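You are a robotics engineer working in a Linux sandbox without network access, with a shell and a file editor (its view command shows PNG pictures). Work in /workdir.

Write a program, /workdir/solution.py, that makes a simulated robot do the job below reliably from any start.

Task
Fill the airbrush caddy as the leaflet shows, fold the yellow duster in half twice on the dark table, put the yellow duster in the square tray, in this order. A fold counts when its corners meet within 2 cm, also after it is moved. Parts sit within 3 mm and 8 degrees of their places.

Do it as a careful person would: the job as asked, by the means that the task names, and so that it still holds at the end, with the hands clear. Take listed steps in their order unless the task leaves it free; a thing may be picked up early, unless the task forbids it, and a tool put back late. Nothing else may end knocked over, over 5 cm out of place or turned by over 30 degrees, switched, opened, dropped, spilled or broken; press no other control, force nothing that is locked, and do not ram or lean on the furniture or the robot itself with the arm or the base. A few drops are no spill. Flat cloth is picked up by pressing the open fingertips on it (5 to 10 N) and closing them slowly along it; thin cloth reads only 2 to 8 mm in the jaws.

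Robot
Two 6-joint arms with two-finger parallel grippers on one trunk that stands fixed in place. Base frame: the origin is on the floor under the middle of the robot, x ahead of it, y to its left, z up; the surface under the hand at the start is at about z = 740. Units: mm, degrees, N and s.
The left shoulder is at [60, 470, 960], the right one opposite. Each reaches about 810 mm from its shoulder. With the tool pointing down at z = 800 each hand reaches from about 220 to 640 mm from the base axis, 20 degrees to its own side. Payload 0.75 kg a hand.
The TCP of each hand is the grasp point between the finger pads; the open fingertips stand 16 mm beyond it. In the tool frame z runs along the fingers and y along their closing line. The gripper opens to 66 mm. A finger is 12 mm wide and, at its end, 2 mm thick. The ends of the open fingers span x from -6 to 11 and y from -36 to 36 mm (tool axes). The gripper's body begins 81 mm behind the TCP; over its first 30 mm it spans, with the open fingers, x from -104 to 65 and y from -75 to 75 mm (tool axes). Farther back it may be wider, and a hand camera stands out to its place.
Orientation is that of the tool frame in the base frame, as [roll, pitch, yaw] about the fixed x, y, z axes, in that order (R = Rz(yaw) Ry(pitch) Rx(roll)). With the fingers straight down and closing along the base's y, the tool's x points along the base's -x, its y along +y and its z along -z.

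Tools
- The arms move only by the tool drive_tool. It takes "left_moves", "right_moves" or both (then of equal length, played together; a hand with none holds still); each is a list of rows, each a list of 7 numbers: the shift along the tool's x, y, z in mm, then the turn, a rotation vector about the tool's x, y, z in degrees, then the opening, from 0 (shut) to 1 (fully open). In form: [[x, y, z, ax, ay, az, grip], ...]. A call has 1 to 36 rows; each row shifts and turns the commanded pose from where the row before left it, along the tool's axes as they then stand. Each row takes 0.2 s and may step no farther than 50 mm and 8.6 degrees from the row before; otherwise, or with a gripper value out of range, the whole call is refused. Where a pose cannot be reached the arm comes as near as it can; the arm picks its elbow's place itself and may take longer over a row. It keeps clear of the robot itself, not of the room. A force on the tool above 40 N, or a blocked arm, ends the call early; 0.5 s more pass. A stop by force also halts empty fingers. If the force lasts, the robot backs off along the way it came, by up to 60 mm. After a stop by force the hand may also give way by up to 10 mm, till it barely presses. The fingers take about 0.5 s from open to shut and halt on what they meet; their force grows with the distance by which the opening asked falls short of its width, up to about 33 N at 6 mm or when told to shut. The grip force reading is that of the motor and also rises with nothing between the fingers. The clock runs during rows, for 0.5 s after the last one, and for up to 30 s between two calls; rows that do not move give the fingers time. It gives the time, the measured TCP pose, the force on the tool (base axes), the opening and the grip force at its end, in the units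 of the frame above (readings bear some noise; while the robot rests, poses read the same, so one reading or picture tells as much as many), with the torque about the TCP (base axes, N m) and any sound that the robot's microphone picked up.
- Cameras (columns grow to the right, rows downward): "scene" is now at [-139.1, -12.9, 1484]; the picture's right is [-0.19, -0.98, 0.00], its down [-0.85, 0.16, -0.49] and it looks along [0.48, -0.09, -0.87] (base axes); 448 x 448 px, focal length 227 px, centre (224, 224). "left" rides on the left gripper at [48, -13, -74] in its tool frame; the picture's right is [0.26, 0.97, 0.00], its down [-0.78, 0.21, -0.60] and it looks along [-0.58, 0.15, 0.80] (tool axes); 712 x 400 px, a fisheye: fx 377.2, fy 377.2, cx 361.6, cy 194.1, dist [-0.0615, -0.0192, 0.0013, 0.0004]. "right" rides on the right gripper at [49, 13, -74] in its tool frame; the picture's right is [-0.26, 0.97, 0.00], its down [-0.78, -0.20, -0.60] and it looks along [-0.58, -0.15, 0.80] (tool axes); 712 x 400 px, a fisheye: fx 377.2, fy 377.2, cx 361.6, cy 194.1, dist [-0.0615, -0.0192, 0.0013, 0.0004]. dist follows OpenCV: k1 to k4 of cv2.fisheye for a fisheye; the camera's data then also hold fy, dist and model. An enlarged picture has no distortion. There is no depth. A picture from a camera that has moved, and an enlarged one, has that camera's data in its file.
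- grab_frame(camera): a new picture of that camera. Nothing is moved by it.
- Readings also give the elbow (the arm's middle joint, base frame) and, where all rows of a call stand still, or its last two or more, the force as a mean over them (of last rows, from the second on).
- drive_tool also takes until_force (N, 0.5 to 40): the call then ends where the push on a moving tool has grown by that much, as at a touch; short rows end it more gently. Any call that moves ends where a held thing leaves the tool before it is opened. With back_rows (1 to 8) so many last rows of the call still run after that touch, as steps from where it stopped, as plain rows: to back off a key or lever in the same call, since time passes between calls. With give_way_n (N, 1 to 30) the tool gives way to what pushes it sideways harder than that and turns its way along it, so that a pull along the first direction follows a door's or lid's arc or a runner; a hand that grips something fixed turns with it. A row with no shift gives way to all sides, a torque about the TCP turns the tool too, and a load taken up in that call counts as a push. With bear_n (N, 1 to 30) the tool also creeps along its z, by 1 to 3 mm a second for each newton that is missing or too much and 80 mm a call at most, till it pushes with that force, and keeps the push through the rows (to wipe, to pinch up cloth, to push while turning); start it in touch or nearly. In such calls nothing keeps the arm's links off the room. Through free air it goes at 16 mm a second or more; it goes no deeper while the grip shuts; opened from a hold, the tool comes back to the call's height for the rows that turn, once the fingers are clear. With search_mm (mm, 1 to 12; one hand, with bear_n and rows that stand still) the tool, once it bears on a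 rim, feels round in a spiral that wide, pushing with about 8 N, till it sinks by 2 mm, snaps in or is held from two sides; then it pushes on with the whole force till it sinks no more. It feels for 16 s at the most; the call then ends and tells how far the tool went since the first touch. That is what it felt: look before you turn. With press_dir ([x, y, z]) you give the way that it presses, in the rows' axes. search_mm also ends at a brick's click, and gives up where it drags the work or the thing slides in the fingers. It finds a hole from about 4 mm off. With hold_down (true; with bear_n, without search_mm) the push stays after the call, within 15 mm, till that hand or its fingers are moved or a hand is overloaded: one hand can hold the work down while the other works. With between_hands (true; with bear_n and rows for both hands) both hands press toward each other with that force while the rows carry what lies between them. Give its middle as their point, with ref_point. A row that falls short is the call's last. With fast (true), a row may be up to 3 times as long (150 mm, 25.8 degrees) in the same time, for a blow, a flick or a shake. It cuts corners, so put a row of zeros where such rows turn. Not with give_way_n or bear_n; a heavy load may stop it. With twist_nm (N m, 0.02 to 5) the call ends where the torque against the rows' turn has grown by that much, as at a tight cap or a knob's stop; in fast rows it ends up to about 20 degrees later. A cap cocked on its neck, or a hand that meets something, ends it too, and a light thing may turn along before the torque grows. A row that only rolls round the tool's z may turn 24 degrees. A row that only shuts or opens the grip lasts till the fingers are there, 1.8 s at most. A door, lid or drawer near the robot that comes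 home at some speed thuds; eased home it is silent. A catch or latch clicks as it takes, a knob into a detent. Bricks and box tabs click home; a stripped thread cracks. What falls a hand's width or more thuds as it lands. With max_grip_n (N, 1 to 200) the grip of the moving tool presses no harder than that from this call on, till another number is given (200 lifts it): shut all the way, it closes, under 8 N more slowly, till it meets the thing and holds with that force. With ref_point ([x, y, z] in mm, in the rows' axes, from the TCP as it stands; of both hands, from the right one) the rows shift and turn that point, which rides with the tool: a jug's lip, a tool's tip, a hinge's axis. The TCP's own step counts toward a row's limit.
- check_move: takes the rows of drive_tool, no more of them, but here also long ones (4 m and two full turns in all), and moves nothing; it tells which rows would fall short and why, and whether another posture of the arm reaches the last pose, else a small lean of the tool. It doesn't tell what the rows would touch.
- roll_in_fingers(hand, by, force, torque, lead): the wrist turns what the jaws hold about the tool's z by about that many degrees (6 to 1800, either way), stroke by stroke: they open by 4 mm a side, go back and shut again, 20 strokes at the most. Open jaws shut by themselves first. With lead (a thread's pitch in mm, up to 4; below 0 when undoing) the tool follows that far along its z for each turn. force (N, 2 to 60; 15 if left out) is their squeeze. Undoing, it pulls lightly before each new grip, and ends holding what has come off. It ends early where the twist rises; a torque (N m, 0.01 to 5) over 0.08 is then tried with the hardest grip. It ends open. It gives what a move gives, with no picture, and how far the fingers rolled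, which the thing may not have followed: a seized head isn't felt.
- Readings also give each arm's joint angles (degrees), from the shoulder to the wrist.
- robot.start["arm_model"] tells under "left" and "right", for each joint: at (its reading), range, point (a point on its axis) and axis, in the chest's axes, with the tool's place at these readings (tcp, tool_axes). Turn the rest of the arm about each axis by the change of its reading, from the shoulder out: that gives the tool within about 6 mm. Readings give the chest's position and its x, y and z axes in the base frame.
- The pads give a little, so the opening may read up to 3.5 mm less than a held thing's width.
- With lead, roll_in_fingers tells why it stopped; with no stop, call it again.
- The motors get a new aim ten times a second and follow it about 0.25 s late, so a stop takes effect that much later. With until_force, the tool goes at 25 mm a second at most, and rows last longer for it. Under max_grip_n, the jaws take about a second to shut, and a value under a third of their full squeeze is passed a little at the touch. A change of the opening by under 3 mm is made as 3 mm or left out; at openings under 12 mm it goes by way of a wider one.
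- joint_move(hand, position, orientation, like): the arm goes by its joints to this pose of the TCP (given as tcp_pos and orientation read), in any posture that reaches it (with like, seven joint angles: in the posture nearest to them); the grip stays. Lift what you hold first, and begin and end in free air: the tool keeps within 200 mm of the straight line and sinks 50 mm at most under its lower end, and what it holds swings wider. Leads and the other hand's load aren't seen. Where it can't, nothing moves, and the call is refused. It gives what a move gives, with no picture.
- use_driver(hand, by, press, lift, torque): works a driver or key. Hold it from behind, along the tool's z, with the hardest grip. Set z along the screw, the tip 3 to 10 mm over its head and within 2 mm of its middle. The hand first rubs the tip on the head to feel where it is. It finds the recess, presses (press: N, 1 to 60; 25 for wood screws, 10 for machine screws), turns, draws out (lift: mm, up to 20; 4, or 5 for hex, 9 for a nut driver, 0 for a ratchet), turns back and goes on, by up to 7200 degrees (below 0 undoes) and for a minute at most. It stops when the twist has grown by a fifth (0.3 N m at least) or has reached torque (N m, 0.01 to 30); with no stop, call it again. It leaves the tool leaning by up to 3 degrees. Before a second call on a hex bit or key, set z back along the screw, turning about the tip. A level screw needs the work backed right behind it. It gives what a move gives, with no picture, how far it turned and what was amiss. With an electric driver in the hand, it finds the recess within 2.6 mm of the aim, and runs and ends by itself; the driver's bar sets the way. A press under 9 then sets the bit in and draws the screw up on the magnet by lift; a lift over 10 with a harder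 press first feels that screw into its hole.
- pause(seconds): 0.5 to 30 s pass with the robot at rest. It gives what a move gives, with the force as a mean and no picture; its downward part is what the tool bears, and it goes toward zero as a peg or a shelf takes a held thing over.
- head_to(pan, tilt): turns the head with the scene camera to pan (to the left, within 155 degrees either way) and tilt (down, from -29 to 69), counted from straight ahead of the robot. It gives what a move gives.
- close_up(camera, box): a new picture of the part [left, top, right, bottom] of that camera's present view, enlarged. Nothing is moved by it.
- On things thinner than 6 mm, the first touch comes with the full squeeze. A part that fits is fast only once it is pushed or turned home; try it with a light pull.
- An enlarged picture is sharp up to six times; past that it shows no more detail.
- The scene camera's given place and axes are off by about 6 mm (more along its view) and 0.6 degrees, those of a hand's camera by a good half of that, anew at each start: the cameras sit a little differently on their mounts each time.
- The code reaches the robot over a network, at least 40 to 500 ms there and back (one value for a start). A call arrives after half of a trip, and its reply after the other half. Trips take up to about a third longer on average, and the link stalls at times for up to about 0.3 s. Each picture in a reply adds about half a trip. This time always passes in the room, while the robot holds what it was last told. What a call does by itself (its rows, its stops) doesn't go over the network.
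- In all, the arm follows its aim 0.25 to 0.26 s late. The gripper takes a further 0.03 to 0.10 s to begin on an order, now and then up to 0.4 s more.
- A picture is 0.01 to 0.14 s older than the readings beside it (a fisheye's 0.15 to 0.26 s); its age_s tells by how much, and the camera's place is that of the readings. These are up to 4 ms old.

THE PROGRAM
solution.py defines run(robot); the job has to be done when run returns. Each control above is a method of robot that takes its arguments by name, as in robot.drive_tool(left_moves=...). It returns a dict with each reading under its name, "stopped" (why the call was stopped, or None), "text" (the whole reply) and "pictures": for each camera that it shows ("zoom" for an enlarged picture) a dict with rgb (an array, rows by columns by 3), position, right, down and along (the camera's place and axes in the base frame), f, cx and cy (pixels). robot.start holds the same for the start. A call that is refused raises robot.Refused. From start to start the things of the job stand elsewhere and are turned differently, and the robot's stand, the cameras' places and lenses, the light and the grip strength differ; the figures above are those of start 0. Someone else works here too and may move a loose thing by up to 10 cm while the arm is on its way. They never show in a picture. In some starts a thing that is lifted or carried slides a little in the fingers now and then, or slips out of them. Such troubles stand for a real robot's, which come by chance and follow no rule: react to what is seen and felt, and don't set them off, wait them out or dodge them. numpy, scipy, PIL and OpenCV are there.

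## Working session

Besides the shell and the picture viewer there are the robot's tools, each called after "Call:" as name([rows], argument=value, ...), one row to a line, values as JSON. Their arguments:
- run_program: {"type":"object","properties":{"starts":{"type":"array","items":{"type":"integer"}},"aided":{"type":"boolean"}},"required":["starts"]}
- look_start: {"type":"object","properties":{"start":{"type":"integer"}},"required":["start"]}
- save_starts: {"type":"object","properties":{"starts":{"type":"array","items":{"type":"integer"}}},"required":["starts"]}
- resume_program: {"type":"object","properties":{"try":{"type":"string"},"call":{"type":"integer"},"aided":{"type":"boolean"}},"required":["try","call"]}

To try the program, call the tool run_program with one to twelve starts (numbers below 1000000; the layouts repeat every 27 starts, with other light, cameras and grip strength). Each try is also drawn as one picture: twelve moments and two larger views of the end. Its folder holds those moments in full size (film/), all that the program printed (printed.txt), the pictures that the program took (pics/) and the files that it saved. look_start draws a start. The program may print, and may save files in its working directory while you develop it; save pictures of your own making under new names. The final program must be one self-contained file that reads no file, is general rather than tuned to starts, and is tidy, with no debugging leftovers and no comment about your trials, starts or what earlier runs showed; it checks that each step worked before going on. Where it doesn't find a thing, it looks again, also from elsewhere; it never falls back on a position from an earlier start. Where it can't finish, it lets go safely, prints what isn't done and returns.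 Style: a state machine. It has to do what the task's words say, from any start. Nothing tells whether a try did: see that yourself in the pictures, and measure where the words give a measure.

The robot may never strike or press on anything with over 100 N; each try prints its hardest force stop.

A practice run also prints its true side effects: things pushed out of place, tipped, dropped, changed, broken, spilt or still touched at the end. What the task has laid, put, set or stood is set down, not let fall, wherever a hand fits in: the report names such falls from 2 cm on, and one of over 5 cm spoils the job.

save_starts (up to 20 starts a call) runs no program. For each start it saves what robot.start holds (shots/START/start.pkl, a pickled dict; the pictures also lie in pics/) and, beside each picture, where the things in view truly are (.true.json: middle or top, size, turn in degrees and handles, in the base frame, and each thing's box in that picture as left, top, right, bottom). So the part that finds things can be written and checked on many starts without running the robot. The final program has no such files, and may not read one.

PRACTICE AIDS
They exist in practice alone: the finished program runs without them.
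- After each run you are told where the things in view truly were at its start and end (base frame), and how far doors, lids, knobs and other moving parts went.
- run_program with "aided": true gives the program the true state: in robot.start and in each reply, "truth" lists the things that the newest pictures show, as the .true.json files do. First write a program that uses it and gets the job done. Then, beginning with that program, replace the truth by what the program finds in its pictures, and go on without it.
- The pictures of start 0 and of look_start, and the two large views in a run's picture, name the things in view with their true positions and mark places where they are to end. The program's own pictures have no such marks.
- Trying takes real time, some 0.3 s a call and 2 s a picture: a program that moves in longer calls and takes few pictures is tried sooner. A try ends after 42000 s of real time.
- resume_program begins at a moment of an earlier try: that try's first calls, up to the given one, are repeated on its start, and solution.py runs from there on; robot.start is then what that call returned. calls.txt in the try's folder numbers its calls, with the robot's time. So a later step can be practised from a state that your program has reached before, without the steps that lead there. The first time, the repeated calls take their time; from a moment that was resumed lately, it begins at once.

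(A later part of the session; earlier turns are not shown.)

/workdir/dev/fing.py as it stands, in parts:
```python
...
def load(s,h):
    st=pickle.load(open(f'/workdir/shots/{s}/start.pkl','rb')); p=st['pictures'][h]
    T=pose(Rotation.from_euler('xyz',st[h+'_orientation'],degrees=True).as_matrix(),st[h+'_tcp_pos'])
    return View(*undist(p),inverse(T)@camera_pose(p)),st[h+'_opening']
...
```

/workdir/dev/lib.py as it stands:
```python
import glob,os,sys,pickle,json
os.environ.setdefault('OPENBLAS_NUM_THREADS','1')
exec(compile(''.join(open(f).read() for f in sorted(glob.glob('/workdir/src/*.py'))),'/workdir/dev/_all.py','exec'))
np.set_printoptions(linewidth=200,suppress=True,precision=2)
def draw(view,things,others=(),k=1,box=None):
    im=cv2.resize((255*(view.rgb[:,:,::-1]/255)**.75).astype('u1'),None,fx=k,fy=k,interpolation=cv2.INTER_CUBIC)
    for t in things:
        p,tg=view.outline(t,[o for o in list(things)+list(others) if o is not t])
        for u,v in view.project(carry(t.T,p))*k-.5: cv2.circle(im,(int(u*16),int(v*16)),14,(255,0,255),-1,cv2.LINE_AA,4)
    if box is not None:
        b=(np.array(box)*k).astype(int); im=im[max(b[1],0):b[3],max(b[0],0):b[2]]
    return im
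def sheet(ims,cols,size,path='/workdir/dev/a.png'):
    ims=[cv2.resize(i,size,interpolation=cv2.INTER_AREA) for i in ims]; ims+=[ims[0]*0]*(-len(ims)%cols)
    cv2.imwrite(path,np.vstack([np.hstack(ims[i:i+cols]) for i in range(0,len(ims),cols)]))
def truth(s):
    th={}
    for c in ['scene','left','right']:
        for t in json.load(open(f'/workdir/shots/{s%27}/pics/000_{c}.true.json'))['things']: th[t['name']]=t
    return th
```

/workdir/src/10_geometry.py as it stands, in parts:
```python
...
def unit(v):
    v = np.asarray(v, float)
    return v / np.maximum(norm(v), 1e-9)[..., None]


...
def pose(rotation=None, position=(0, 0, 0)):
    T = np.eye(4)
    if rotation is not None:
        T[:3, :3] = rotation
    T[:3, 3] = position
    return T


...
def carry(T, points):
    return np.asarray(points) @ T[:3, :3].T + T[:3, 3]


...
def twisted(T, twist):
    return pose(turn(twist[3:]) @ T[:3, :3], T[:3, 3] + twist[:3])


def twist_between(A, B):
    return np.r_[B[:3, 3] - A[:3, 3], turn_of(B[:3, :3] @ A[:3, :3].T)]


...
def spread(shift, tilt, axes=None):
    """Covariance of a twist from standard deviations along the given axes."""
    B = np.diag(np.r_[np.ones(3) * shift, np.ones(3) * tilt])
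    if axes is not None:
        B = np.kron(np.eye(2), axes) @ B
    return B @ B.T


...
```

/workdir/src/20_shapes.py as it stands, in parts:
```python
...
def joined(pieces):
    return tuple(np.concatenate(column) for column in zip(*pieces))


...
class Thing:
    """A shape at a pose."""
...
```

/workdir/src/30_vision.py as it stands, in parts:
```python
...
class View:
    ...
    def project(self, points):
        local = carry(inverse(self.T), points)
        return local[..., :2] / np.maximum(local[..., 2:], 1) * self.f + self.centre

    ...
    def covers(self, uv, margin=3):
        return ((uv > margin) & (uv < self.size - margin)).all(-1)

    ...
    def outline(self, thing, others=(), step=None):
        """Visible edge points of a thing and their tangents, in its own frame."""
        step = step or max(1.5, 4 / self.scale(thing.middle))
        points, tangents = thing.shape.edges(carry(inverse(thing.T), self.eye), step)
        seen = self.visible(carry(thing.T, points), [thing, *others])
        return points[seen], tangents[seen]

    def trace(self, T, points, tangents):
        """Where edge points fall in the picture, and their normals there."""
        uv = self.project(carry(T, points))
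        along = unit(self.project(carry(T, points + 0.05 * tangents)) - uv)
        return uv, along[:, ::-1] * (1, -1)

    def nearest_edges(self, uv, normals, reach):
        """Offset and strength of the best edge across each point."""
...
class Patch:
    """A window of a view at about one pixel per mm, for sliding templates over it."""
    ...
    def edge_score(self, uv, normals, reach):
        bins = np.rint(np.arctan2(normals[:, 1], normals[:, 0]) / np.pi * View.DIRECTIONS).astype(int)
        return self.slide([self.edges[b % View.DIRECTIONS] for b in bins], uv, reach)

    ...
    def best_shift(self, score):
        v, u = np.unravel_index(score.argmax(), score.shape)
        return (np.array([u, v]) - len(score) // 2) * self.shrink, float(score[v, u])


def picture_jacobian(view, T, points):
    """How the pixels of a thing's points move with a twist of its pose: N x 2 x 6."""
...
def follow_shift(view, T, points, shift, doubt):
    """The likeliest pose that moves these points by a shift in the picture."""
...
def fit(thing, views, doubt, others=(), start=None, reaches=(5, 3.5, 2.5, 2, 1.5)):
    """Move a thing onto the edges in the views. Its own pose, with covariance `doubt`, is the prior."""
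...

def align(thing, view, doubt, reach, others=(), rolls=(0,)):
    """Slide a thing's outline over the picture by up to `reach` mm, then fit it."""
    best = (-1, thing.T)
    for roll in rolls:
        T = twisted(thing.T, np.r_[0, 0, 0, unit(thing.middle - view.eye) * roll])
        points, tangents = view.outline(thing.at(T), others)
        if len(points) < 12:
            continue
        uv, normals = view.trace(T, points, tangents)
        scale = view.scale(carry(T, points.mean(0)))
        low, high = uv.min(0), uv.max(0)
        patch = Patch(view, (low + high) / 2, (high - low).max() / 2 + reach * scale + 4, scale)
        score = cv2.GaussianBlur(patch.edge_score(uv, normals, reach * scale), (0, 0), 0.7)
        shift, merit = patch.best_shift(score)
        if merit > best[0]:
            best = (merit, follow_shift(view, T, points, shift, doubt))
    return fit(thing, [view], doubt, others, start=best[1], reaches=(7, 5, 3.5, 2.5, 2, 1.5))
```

View /workdir/dev/a.png

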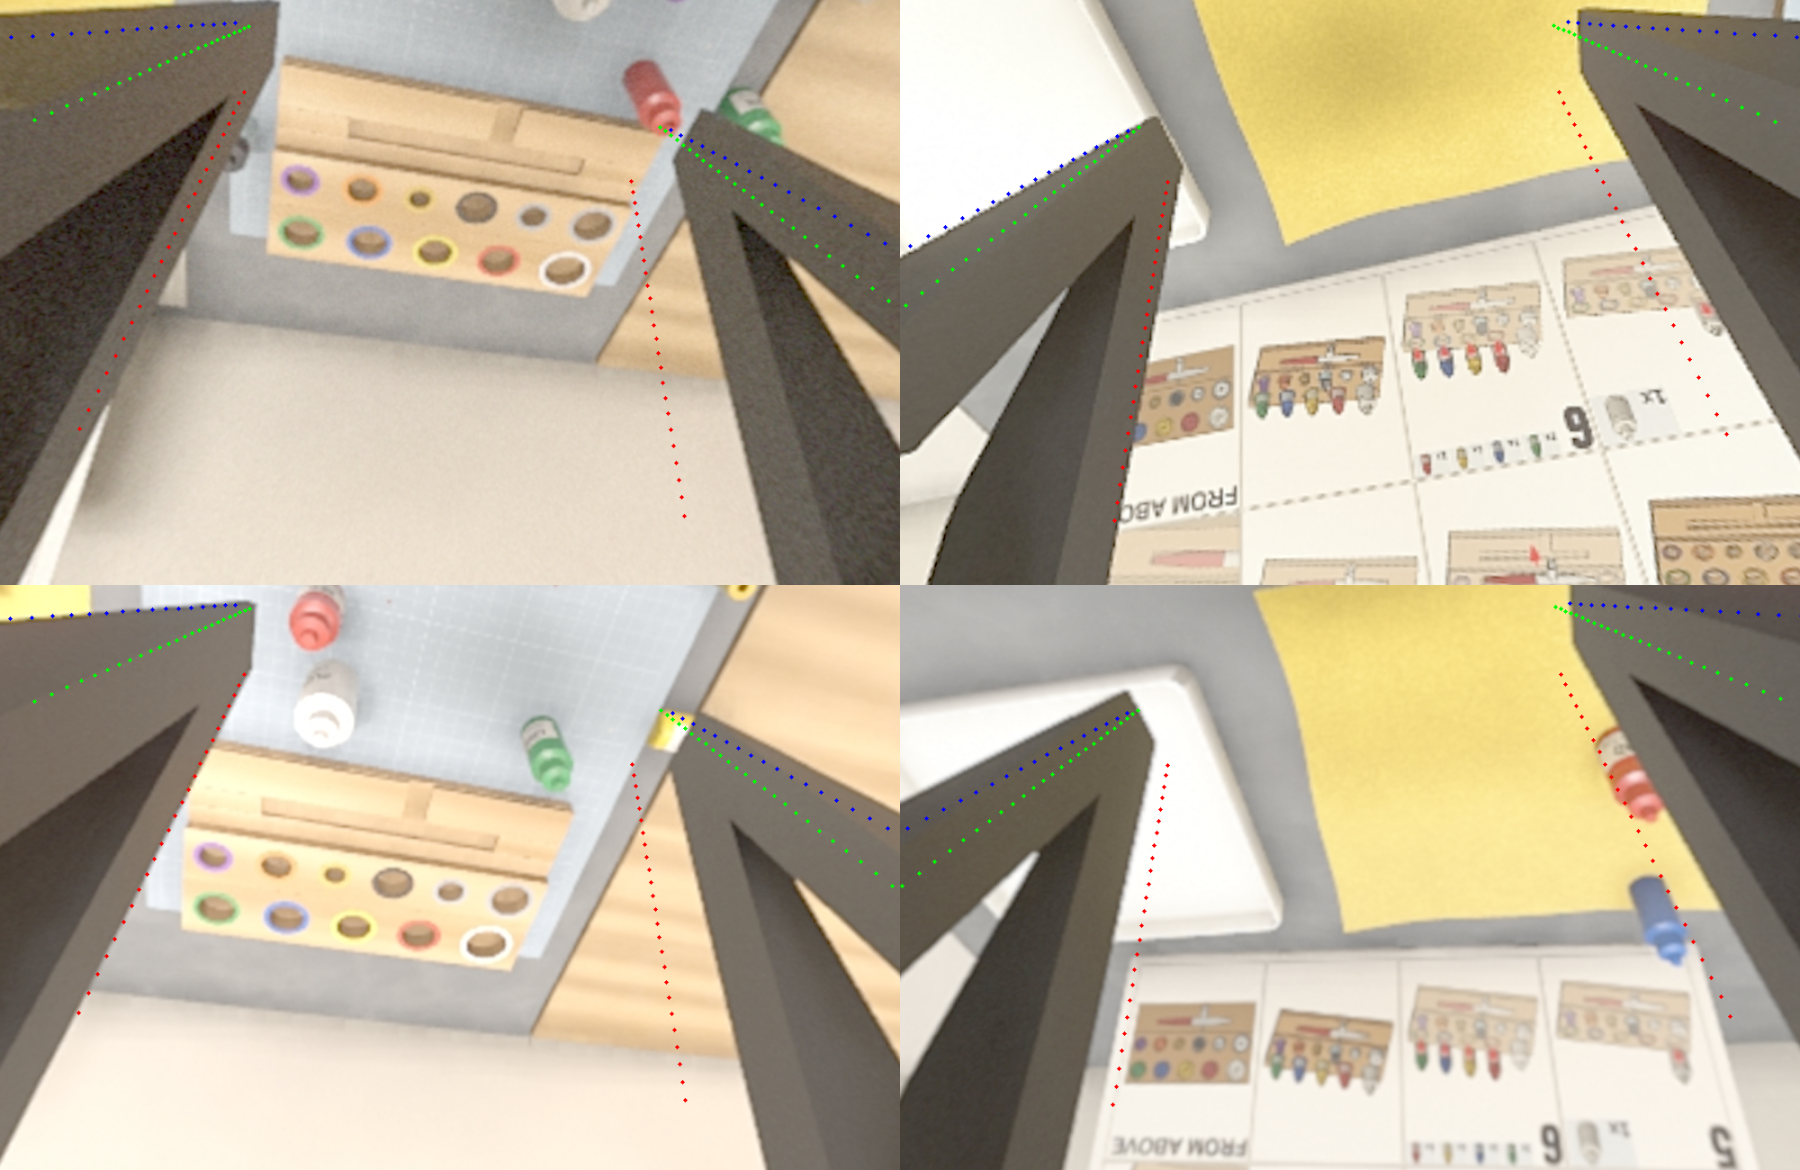

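```bash
cd /workdir/dev && cat > fing2.py <<'E'
from fing import *
from scipy.optimize import least_squares
p0=np.array([-2,-.41,0,.095,9,.21,2,.47])
def geo(p,g):
    out=[]
    for sd in(1,-1):
        h=g/2+p[2]
        A=lambda d:(p[0]+p[1]*d,sd*(h+p[3]*d),16-d); B=lambda d:(p[4]+p[5]*d,sd*(h+p[6]+p[7]*d),16-d)
        for a,b,n in((A(1),A(32),20),(B(1),B(32),20),((p[0]+1,sd*h,16),(p[4]-1,sd*h,16),14)):
            a,b=np.array(a),np.array(b); out.append((a+np.linspace(0,1,n)[:,None]*(b-a),np.tile(unit(b-a),(n,1))))
    return joined(out)
class S:
    middle,reach=Z*0,50
    def __init__(s,p,g): s.p,s.g=p,g
    def edges(s,eye,step): return geo(s.p,s.g)
    def distance(s,P): return 99+0*P[...,0]
D=[]
for s in range(27):
  for h in('left','right'):
    v,g=load(s,h); f=align(Thing('',S(p0,g),np.eye(4)),v,spread(3.5,.4),9)
    f=fit(Thing('',S(p0,g),np.eye(4)),[v],spread(3.5,.4),start=f.T,reaches=(14,10,7,5,3,2))
    D.append([v,g,f.T,f.found,h])
print(np.round([d[3] for d in D],1))
p=p0.copy()
for it in range(5):
    J=[];r=[];n=len(D)
    for i,d in enumerate(D):
        v,g,T=d[:3]; f=fit(Thing('',S(p,g),np.eye(4)),[v],spread(3.5,.4),start=T,reaches=(8,5,4,3) if it<3 else (3,2)); d[2]=T=f.T; d[3]=f.found
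        P,Tn=geo(p,g); uv,nn=v.trace(T,P,Tn); off,st=v.nearest_edges(uv,nn,6 if it<3 else 3); w=st/np.hypot(st,.03)/np.hypot(1,off/1.5)*v.covers(uv)*(f.found>.4)
        Jp=np.array([((v.project(carry(T,geo(p+e*1e-3,g)[0]))-uv)*nn).sum(1)/1e-3 for e in np.eye(8)]).T
        Jt=(nn[:,:,None]*picture_jacobian(v,T,P)).sum(1); M=np.zeros((len(P)+6,8+6*n)); M[:-6,:8]=Jp*w[:,None]; M[:-6,8+6*i:14+6*i]=Jt*w[:,None]
        sg=np.array([3.5]*3+[.4]*3); M[-6:,8+6*i:14+6*i]=np.diag(1/sg); J.append(M); r.append(np.r_[off*w,twist_between(T,np.eye(4))/sg])
    M=np.zeros((8,8+6*n)); sg=np.array([2,.1,.3,.03,2,.1,.3,.1]); M[:,:8]=np.diag(1/sg); J.append(M); r.append((p0-p)/sg)
    x=np.linalg.lstsq(np.vstack(J),np.concatenate(r),rcond=None)[0]; p+=x[:8]
    for i,d in enumerate(D): d[2]=twisted(d[2],x[8+6*i:14+6*i])
    print(np.round(p,3),np.median([d[3] for d in D]))
for h in('left','right'):
    tw=np.array([twist_between(np.eye(4),d[2]) for d in D if d[3]>.6 and d[4]==h]); print(h,len(tw),tw.mean(0),tw.std(0),abs(tw).max(0))
print(np.round([d[3] for d in D],1))
E
python fing2.py; python -c "
import pickle;st=pickle.load(open('/workdir/shots/0/start.pkl','rb'));print(st['arm_model']['left']['range'],st['arm_model']['right']['range'],st['arm_model']['left']['point'],list(st.keys()))"
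```

```text
[0.6 0.5 0.5 0.5 0.6 0.6 0.5 0.5 0.6 0.5 0.5 0.5 0.5 0.4 0.5 0.6 0.5 0.5 0.5 0.5 0.5 0.6 0.5 0.6 0.5 0.6 0.5 0.6 0.5 0.5 0.6 0.5 0.5 0.4 0.6 0.6 0.5 0.5 0.4 0.6 0.6 0.5 0.6 0.6 0.5 0.5 0.6 0.7 0.5
 0.4 0.5 0.5 0.6 0.6]
[-2.24 -0.41  0.04  0.1   9.02  0.21  1.92  0.41] 0.5152243077754974
[-2.29 -0.41  0.03  0.1   9.18  0.22  1.48  0.39] 0.5871447324752808
[-2.25 -0.4  -0.01  0.1   9.31  0.22  0.99  0.37] 0.6049236953258514
[-2.38 -0.4  -0.03  0.11  9.21  0.22  1.42  0.39] 0.611856609582901
[-2.47 -0.39 -0.03  0.11  9.15  0.21  1.69  0.39] 0.6095877587795258
left 15 [-0.88  0.39 -0.05  0.   -0.03  0.32] [2.33 2.24 1.63 0.18 0.22 0.2 ] [3.49 5.34 3.44 0.35 0.51 0.62]
right 15 [-0.7   0.6  -0.97 -0.02 -0.01 -0.17] [1.71 1.73 2.16 0.19 0.21 0.32] [3.09 3.67 5.03 0.45 0.4  0.79]
[0.6 0.5 0.6 0.5 0.7 0.6 0.7 0.5 0.6 0.7 0.6 0.7 0.5 0.1 0.8 0.6 0.7 0.7 0.7 0.5 0.8 0.6 0.7 0.7 0.7 0.6 0.6 0.6 0.7 0.6 0.6 0.6 0.5 0.5 0.6 0.6 0.5 0.6 0.5 0.6 0.6 0.6 0.5 0.7 0.5 0.5 0.6 0.7 0.7
 0.5 0.6 0.7 0.6 0.6]
[[-175.0, 175.0], [-104.0, 70.0], [0.0, 0.0], [2.0, 178.0], [-175.0, 175.0], [-105.0, 126.0], [-175.0, 175.0]] [[-175.0, 175.0], [-104.0, 70.0], [0.0, 0.0], [2.0, 178.0], [-175.0, 175.0], [-105.0, 126.0], [-175.0, 175.0]] [[60.0, 470.0, -48.1], [60.0, 470.0, 0.0], [60.0, 470.0, 0.0], [165.6, 328.0, 249.5], [284.8, 167.7, 259.7], [344.4, 87.6, 264.9], [342.8, 89.6, 160.2]] ['stopped', 'text', 'time_s', 'left_tcp_pos', 'left_orientation', 'left_wrist_force', 'left_wrist_torque', 'left_opening', 'left_grasp_force', 'left_joint angles', 'left_elbow', 'right_tcp_pos', 'right_orientation', 'right_wrist_force', 'right_wrist_torque', 'right_opening', 'right_grasp_force', 'right_joint angles', 'right_elbow', 'chest position', 'chest axes', 'head pan, tilt', 'pictures', 'arm_model']
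```

```bash
cd /workdir/dev && cat >> fing2.py <<'E'
ims=[]
for i in(0,1,10,19):
    v,g,T=D[i][:3]; P,Tn=geo(p,g); uv,nn=v.trace(T,P,Tn); off,st=v.nearest_edges(uv,nn,6); print(i,np.round(off[::3],1))
    ims.append(draw(v,[Thing('',S(p,g),T)],k=2,box=(0,100,1000,600)))
sheet(ims,2,(1000,500))
E
python fing2.py | tail -4
```

```text
0 [-3.7  0.7  1.9 -0.6 -1.5  1.2  0.6 -1.2  0.4  0.5  0.6  0.4 -0.3  0.4 -0.2 -0.6  6.  -3.6 -2.7 -2.5 -2.3 -2.5 -0.8 -0.4 -0.3  1.   0.8 -0.5  0.2  0.8  0.1  0.2 -0.2  0.  -1.1 -0.4]
1 [ 5.   5.6  1.5 -0.  -0.5  3.5  4.1 -1.3 -0.3 -0.9 -1.   1.   1.5  2.1 -0.4  0.2  2.4  1.2 -0.3 -0.3 -0.5 -0.4  0.1 -0.3  0.5  3.6 -1.4 -3.3 -3.8 -1.   0.   1.8 -0.8 -0.5 -0.   0. ]
10 [-4.2 -1.  -2.4 -1.6 -0.5 -0.5 -1.1  3.4 -2.  -3.   2.3 -2.5 -4.2  1.8 -0.  -0.5 -0.3  0.1 -1.4 -1.5 -0.8 -0.2 -0.3 -0.1  0.5 -0.1  0.2  0.6  0.6  0.3  0.5 -0.4 -0.7 -0.2 -0.8 -0.1]
19 [-1.9 -0.9 -1.2 -1.5 -3.4  2.3 -2.7  1.4  1.9  2.1  0.2 -0.4 -0.4 -0.2  1.   2.7 -4.8 -2.   4.1  2.7  5.5  1.8 -0.6  0.9 -3.2  0.6  1.  -0.3 -0.1 -0.2  0.   0.   0.6 -0.1 -0.2 -0.5]
```

View /workdir/dev/a.png

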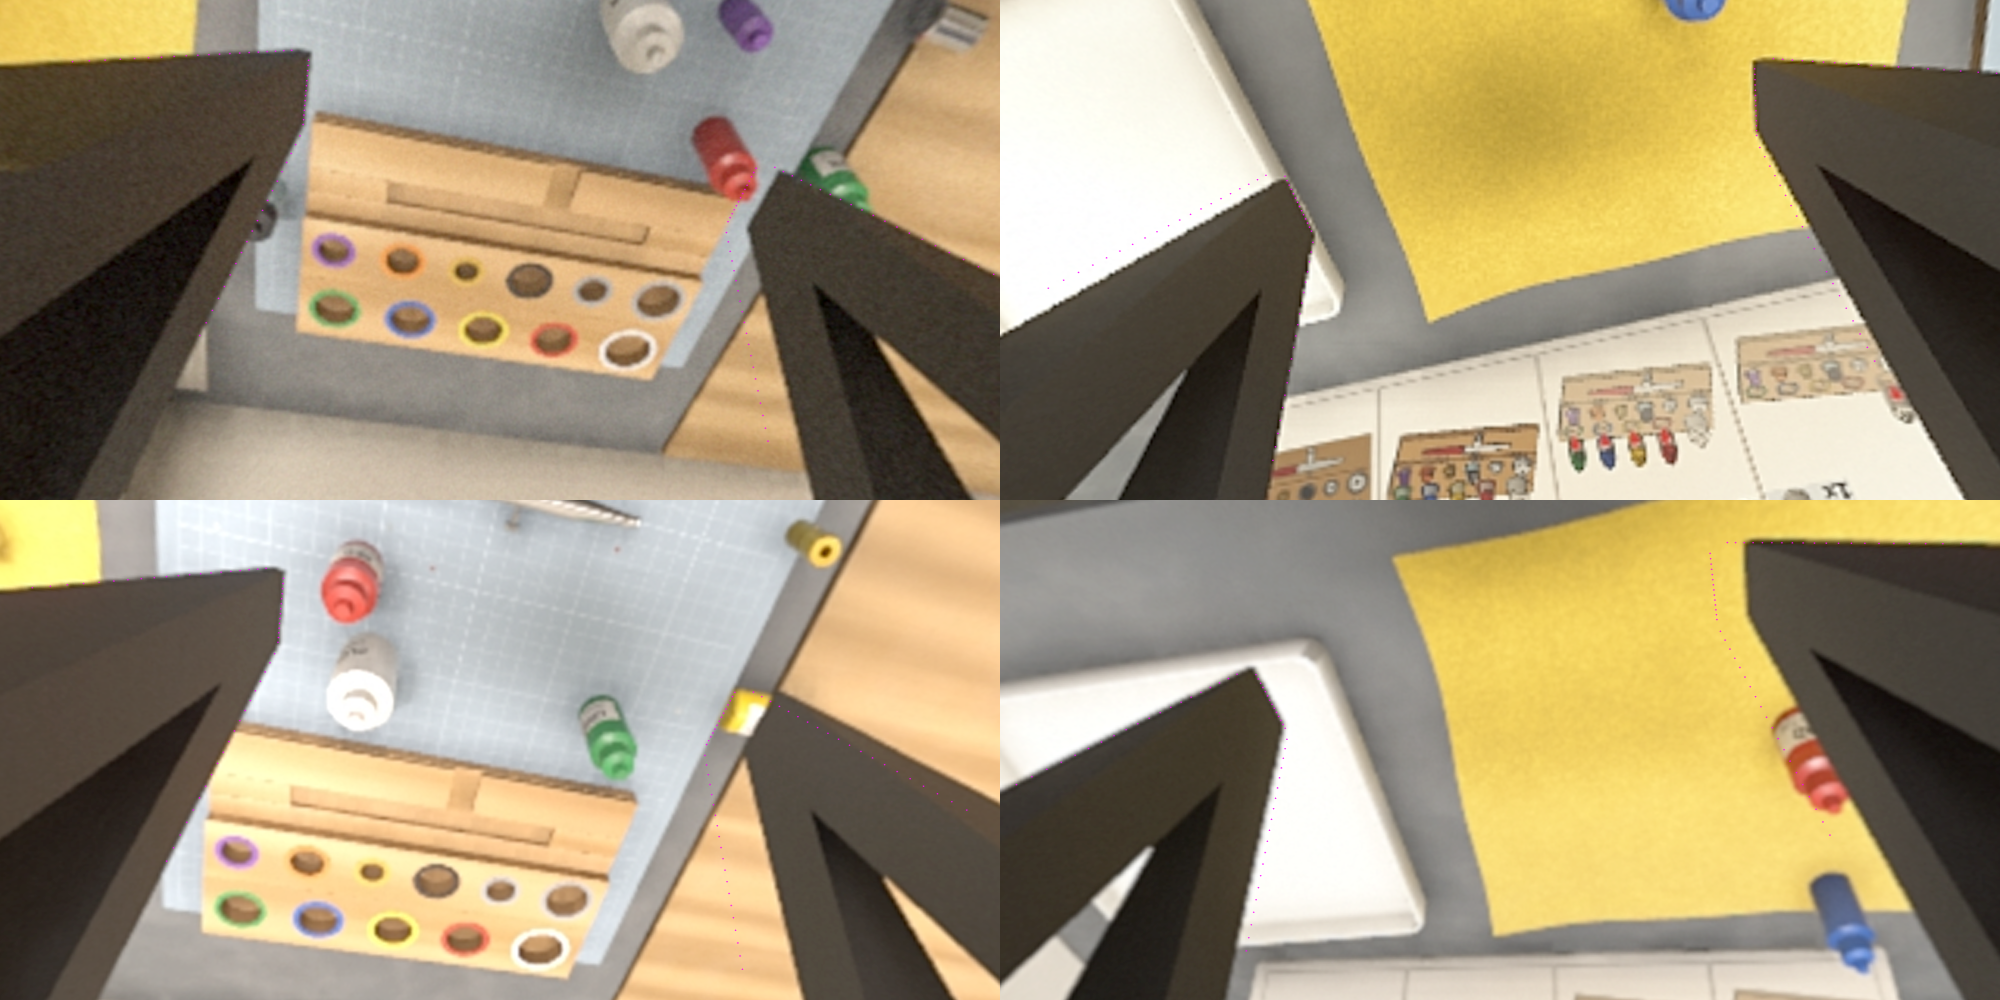

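```bash
cd /workdir && python - <<'E'
s=open('src/30_vision.py').read()
a=s.index("def align(")
s=s[:a]+'''def align(thing, view, doubt, reach, others=(), trials=None):
    """Slide a thing's outline over the picture by up to `reach` mm, then fit it.
    The trials are poses to start from."""
    scale, centre = view.scale(thing.middle), view.project(thing.middle)
    outlines = [(T, *view.outline(thing.at(T), others)) for T in trials or [thing.T]]
    outlines = [entry for entry in outlines if len(entry[1]) >= 12]
    best = (-1, thing.T)
    if outlines:
        traces = [view.trace(*entry) for entry in outlines]
        every = np.concatenate([uv for uv, _ in traces])
        low, high = every.min(0), every.max(0)
        patch = Patch(view, (low + high) / 2, (high - low).max() / 2 + reach * scale + 4, scale)
        for (T, points, _), (uv, normals) in zip(outlines, traces):
            shift, merit = patch.best_shift(cv2.GaussianBlur(patch.edge_score(uv, normals, reach * scale), (0, 0), 0.7))
            if merit > best[0]:
                best = (merit, follow_shift(view, T, points, shift, doubt, unit(thing.middle - view.eye)))
    return fit(thing, [view], doubt, others, start=best[1], reaches=(7, 5, 3.5, 2.5, 2, 1.5))
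'''
s=s.replace("scale, centre = view.scale(thing.middle), view.project(thing.middle)","scale = view.scale(thing.middle)").replace(", doubt, unit(thing.middle - view.eye)))",", doubt))")
open('src/30_vision.py','w').write(s)
s=open('dev/fing2.py').read()
s=s.replace("spread(3.5,.4),9)","spread(3.5,.4),9,trials=[pose(None,v.T[:3,2]*k) for k in range(-8,13,2)])").replace("sg=np.array([2,.1,.3,.03,2,.1,.3,.1])","sg=np.array([2,.1,1.5,.03,2,.1,.3,.1])").replace("middle,reach=Z*0,50","middle,reach=Z*16,50")
open('dev/fing2.py','w').write(s)
E
cd dev; python fing2.py
```

```text
[0.6 0.5 0.4 0.5 0.6 0.5 0.5 0.5 0.6 0.6 0.6 0.5 0.5 0.5 0.6 0.6 0.5 0.6 0.6 0.5 0.5 0.5 0.6 0.6 0.5 0.6 0.5 0.6 0.6 0.5 0.6 0.6 0.4 0.5 0.5 0.5 0.6 0.4 0.5 0.6 0.5 0.5 0.5 0.5 0.6 0.6 0.6 0.6 0.5
 0.4 0.5 0.5 0.5 0.5]
[-2.62 -0.41  0.55  0.1   8.91  0.21  2.17  0.42] 0.5319070518016815
[-2.79 -0.39  0.54  0.1   9.02  0.21  1.9   0.4 ] 0.6066873371601105
[-2.81 -0.38  0.54  0.1   9.14  0.21  1.46  0.39] 0.6438405215740204
[-2.9  -0.37  0.53  0.1   9.08  0.21  1.72  0.4 ] 0.6587216258049011
[-2.92 -0.37  0.52  0.1   9.04  0.21  1.88  0.4 ] 0.6553861498832703
left 24 [ 0.28  0.07 -0.12  0.   -0.04  0.06] [3.39 2.22 3.68 0.2  0.19 0.23] [5.74 5.17 8.49 0.36 0.46 0.54]
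right 19 [-0.58  0.44 -0.86  0.06  0.03 -0.16] [2.28 1.69 3.31 0.23 0.2  0.26] [4.59 3.72 7.59 0.6  0.46 0.66]
[0.6 0.8 0.7 0.6 0.7 0.7 0.8 0.6 0.7 0.7 0.6 0.6 0.7 0.7 0.7 0.6 0.7 0.6 0.7 0.2 0.8 0.6 0.7 0.7 0.8 0.6 0.6 0.7 0.6 0.6 0.6 0.6 0.8 0.6 0.8 0.7 0.6 0.7 0.5 0.6 0.7 0.6 0.7 0.7 0.6 0.5 0.7 0.7 0.8
 0.3 0.7 0.7 0.8 0.6]
0 [ 1.5  1.5 -1.   2.8  4.1 -2.8  1.3  2.2  0.5  0.8  0.1 -0.9 -0.1  1.8 -0.3 -0.2  0.1  0.3 -4.6 -4.5 -4.8 -0.9 -4.4 -4.5  1.2  0.9 -0.3 -0.8 -0.1  0.9 -0.9 -0.3 -0.7  0.6 -0.3  0.7]
1 [ 0.2  0.3  0.1 -0.4 -0.   0.  -0.3 -0.1  1.5  0.5 -0.6 -0.5 -1.   2.6  6.  -4.6  0.4 -0.2 -0.6 -1.   0.7  0.6  0.7 -0.2 -0.5 -0.3 -0.2 -0.9  0.5 -0.3  0.4 -0.1 -0.6 -2.8  1.2  0.5]
10 [ 0.7  3.7 -3.5 -6.2 -3.2  0.7  6.2 -0.   0.1  0.4 -0.3 -0.1 -0.3  2.3  1.  -0.5  0.  -0.3 -5.6 -5.9 -5.1 -5.9  1.   2.8  0.9  0.3 -0.2 -0.3 -0.8 -1.1  0.4 -0.6 -0.6  0.2 -0.  -0. ]
19 [ 0.6  4.4  1.6  1.7 -0.9 -5.8  3.6  0.6  0.2  2.6  2.9  0.3 -0.8 -4.7 -0.9  3.8  0.2  0.7  3.6  3.9 -2.8 -1.4  4.1 -0.1  2.9 -1.  -2.4 -0.7 -4.  -1.1  1.8 -0.4 -1.7  1.5 -2.2 -2.5]
```

```bash
cd /workdir/dev && cat > fing3.py <<'E'
from fing import *
from scipy.optimize import least_squares
exec(open('fing2.py').read().split("D=[]")[0].split("least_squares")[1])
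class S1(S):
    def __init__(s,p,g,k): s.p,s.g,s.k=p,g,k
    def edges(s,eye,step): P,T=geo(s.p,s.g); return P[54*s.k:54*s.k+54],T[54*s.k:54*s.k+54]
D=[]
for s in range(27):
  for h in('left','right'):
    v,g=load(s,h); Q=[];fs=[]
    for k in(0,1):
        t=Thing('',S1(p0,g,k),np.eye(4)); f=align(t,v,spread(8,3),12); fs.append(f.found)
        P,Tn=t.shape.edges(0,0); uv,nn=v.trace(f.T,P,Tn); off,st=v.nearest_edges(uv,nn,2.5); Q.append((uv+off[:,None]*nn,nn,st/np.hypot(st,.03)))
    D.append((v,g,*joined(Q),min(fs),h,s))
print(np.round([d[5] for d in D],1))
D=[d for d in D if d[5]>.7]
def res1(p,x,d,sr):
    v,g,q,nn,w=d[:5]; return np.r_[((v.project(carry(twisted(np.eye(4),x),geo(p,g)[0]))-q)*nn).sum(1)*w,x/[3.5,3.5,3.5,sr,sr,sr]]
for sr in(.4,2):
  p=p0.copy(); X_=np.zeros((len(D),6))
  from scipy.sparse import lil_matrix
  sp=lil_matrix((114*len(D)+8,8+6*len(D))); sp[:,:8]=1
  for i in range(len(D)): sp[114*i:114*i+114,8+6*i:14+6*i]=1
  r=least_squares(lambda x:np.concatenate([res1(x[:8],x[8+6*i:14+6*i],d,sr) for i,d in enumerate(D)]+[(x[:8]-p0)/[2,.1,1.5,.03,2,.1,.3,.1]]),np.r_[p,X_.ravel()],jac_sparsity=sp,loss='soft_l1',x_scale='jac',max_nfev=40)
  print(sr,np.round(r.x[:8],3),np.median(abs(r.fun))); X_=r.x[8:].reshape(-1,6)
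  for h in('left','right'):
    m=[d[6]==h for d in D]; print(h,X_[m].mean(0),X_[m].std(0)); print(np.round(r.fun[:-8].reshape(-1,114)[m].mean(0)[:108:4],1))
E
python fing3.py
```

```text
[0.9 0.9 0.9 0.9 1.  0.9 0.9 0.7 0.9 0.8 1.  0.9 0.8 1.  0.8 0.9 0.9 1.  0.8 1.  0.8 0.9 0.6 0.9 0.9 0.8 0.8 1.  0.7 0.9 0.6 0.9 0.9 0.9 0.8 0.9 1.  0.8 0.9 0.9 0.9 0.9 0.9 0.9 0.9 1.  1.  0.7 0.9
 0.7 0.7 0.9 0.9 0.8]
0.4 [-1.   -0.35  0.49  0.09  8.5   0.21  2.93  0.41] 0.3792213282022893
left [ 0.36  0.19  1.02 -0.05 -0.01  0.06] [3.5  2.18 4.15 0.53 0.21 0.68]
[ 0.4  0.3  0.1  0.1  0.2  0.  -0.1 -0.  -0.1 -0.1  0.6  0.7  1.2  1.1 -0.   0.1 -0.1 -0.  -0.1  0.1  0.3  0.1  0.1  0.1 -0.3 -0.  -0.6]
right [-0.48  0.36  0.65  0.14  0.05  0.02] [3.26 1.92 3.85 0.23 0.21 0.2 ]
[-0.  -0.1  0.  -0.  -0.   0.   0.   0.1  0.1 -0.1 -0.3 -0.2  0.   0.3  0.2 -0.   0.1  0.1 -0.4  0.1 -0.1 -0.1  0.   0.1 -0.3 -0.4 -0.6]
2 [-1.11 -0.25  0.44  0.04  8.43  0.24  2.79  0.31] 0.3839839533598157
left [ 0.39 -0.26  1.09 -1.03  0.24 -0.35] [3.44 2.12 4.08 0.53 0.28 0.67]
[ 0.4  0.3  0.1  0.1  0.2 -0.  -0.1 -0.  -0.1 -0.1  0.5  0.7  1.1  1.1 -0.   0.1 -0.1 -0.  -0.1  0.1  0.2  0.1  0.   0.1 -0.4  0.  -0.5]
right [-0.43  0.78  0.7   1.05  0.22  0.42] [3.2  1.86 3.79 0.33 0.32 0.24]
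[-0.  -0.1  0.  -0.  -0.   0.1  0.1  0.1  0.1 -0.1 -0.1 -0.1 -0.   0.1  0.1 -0.   0.1  0.1 -0.4  0.1 -0.1 -0.1  0.1  0.1 -0.2 -0.3 -0.6]
```

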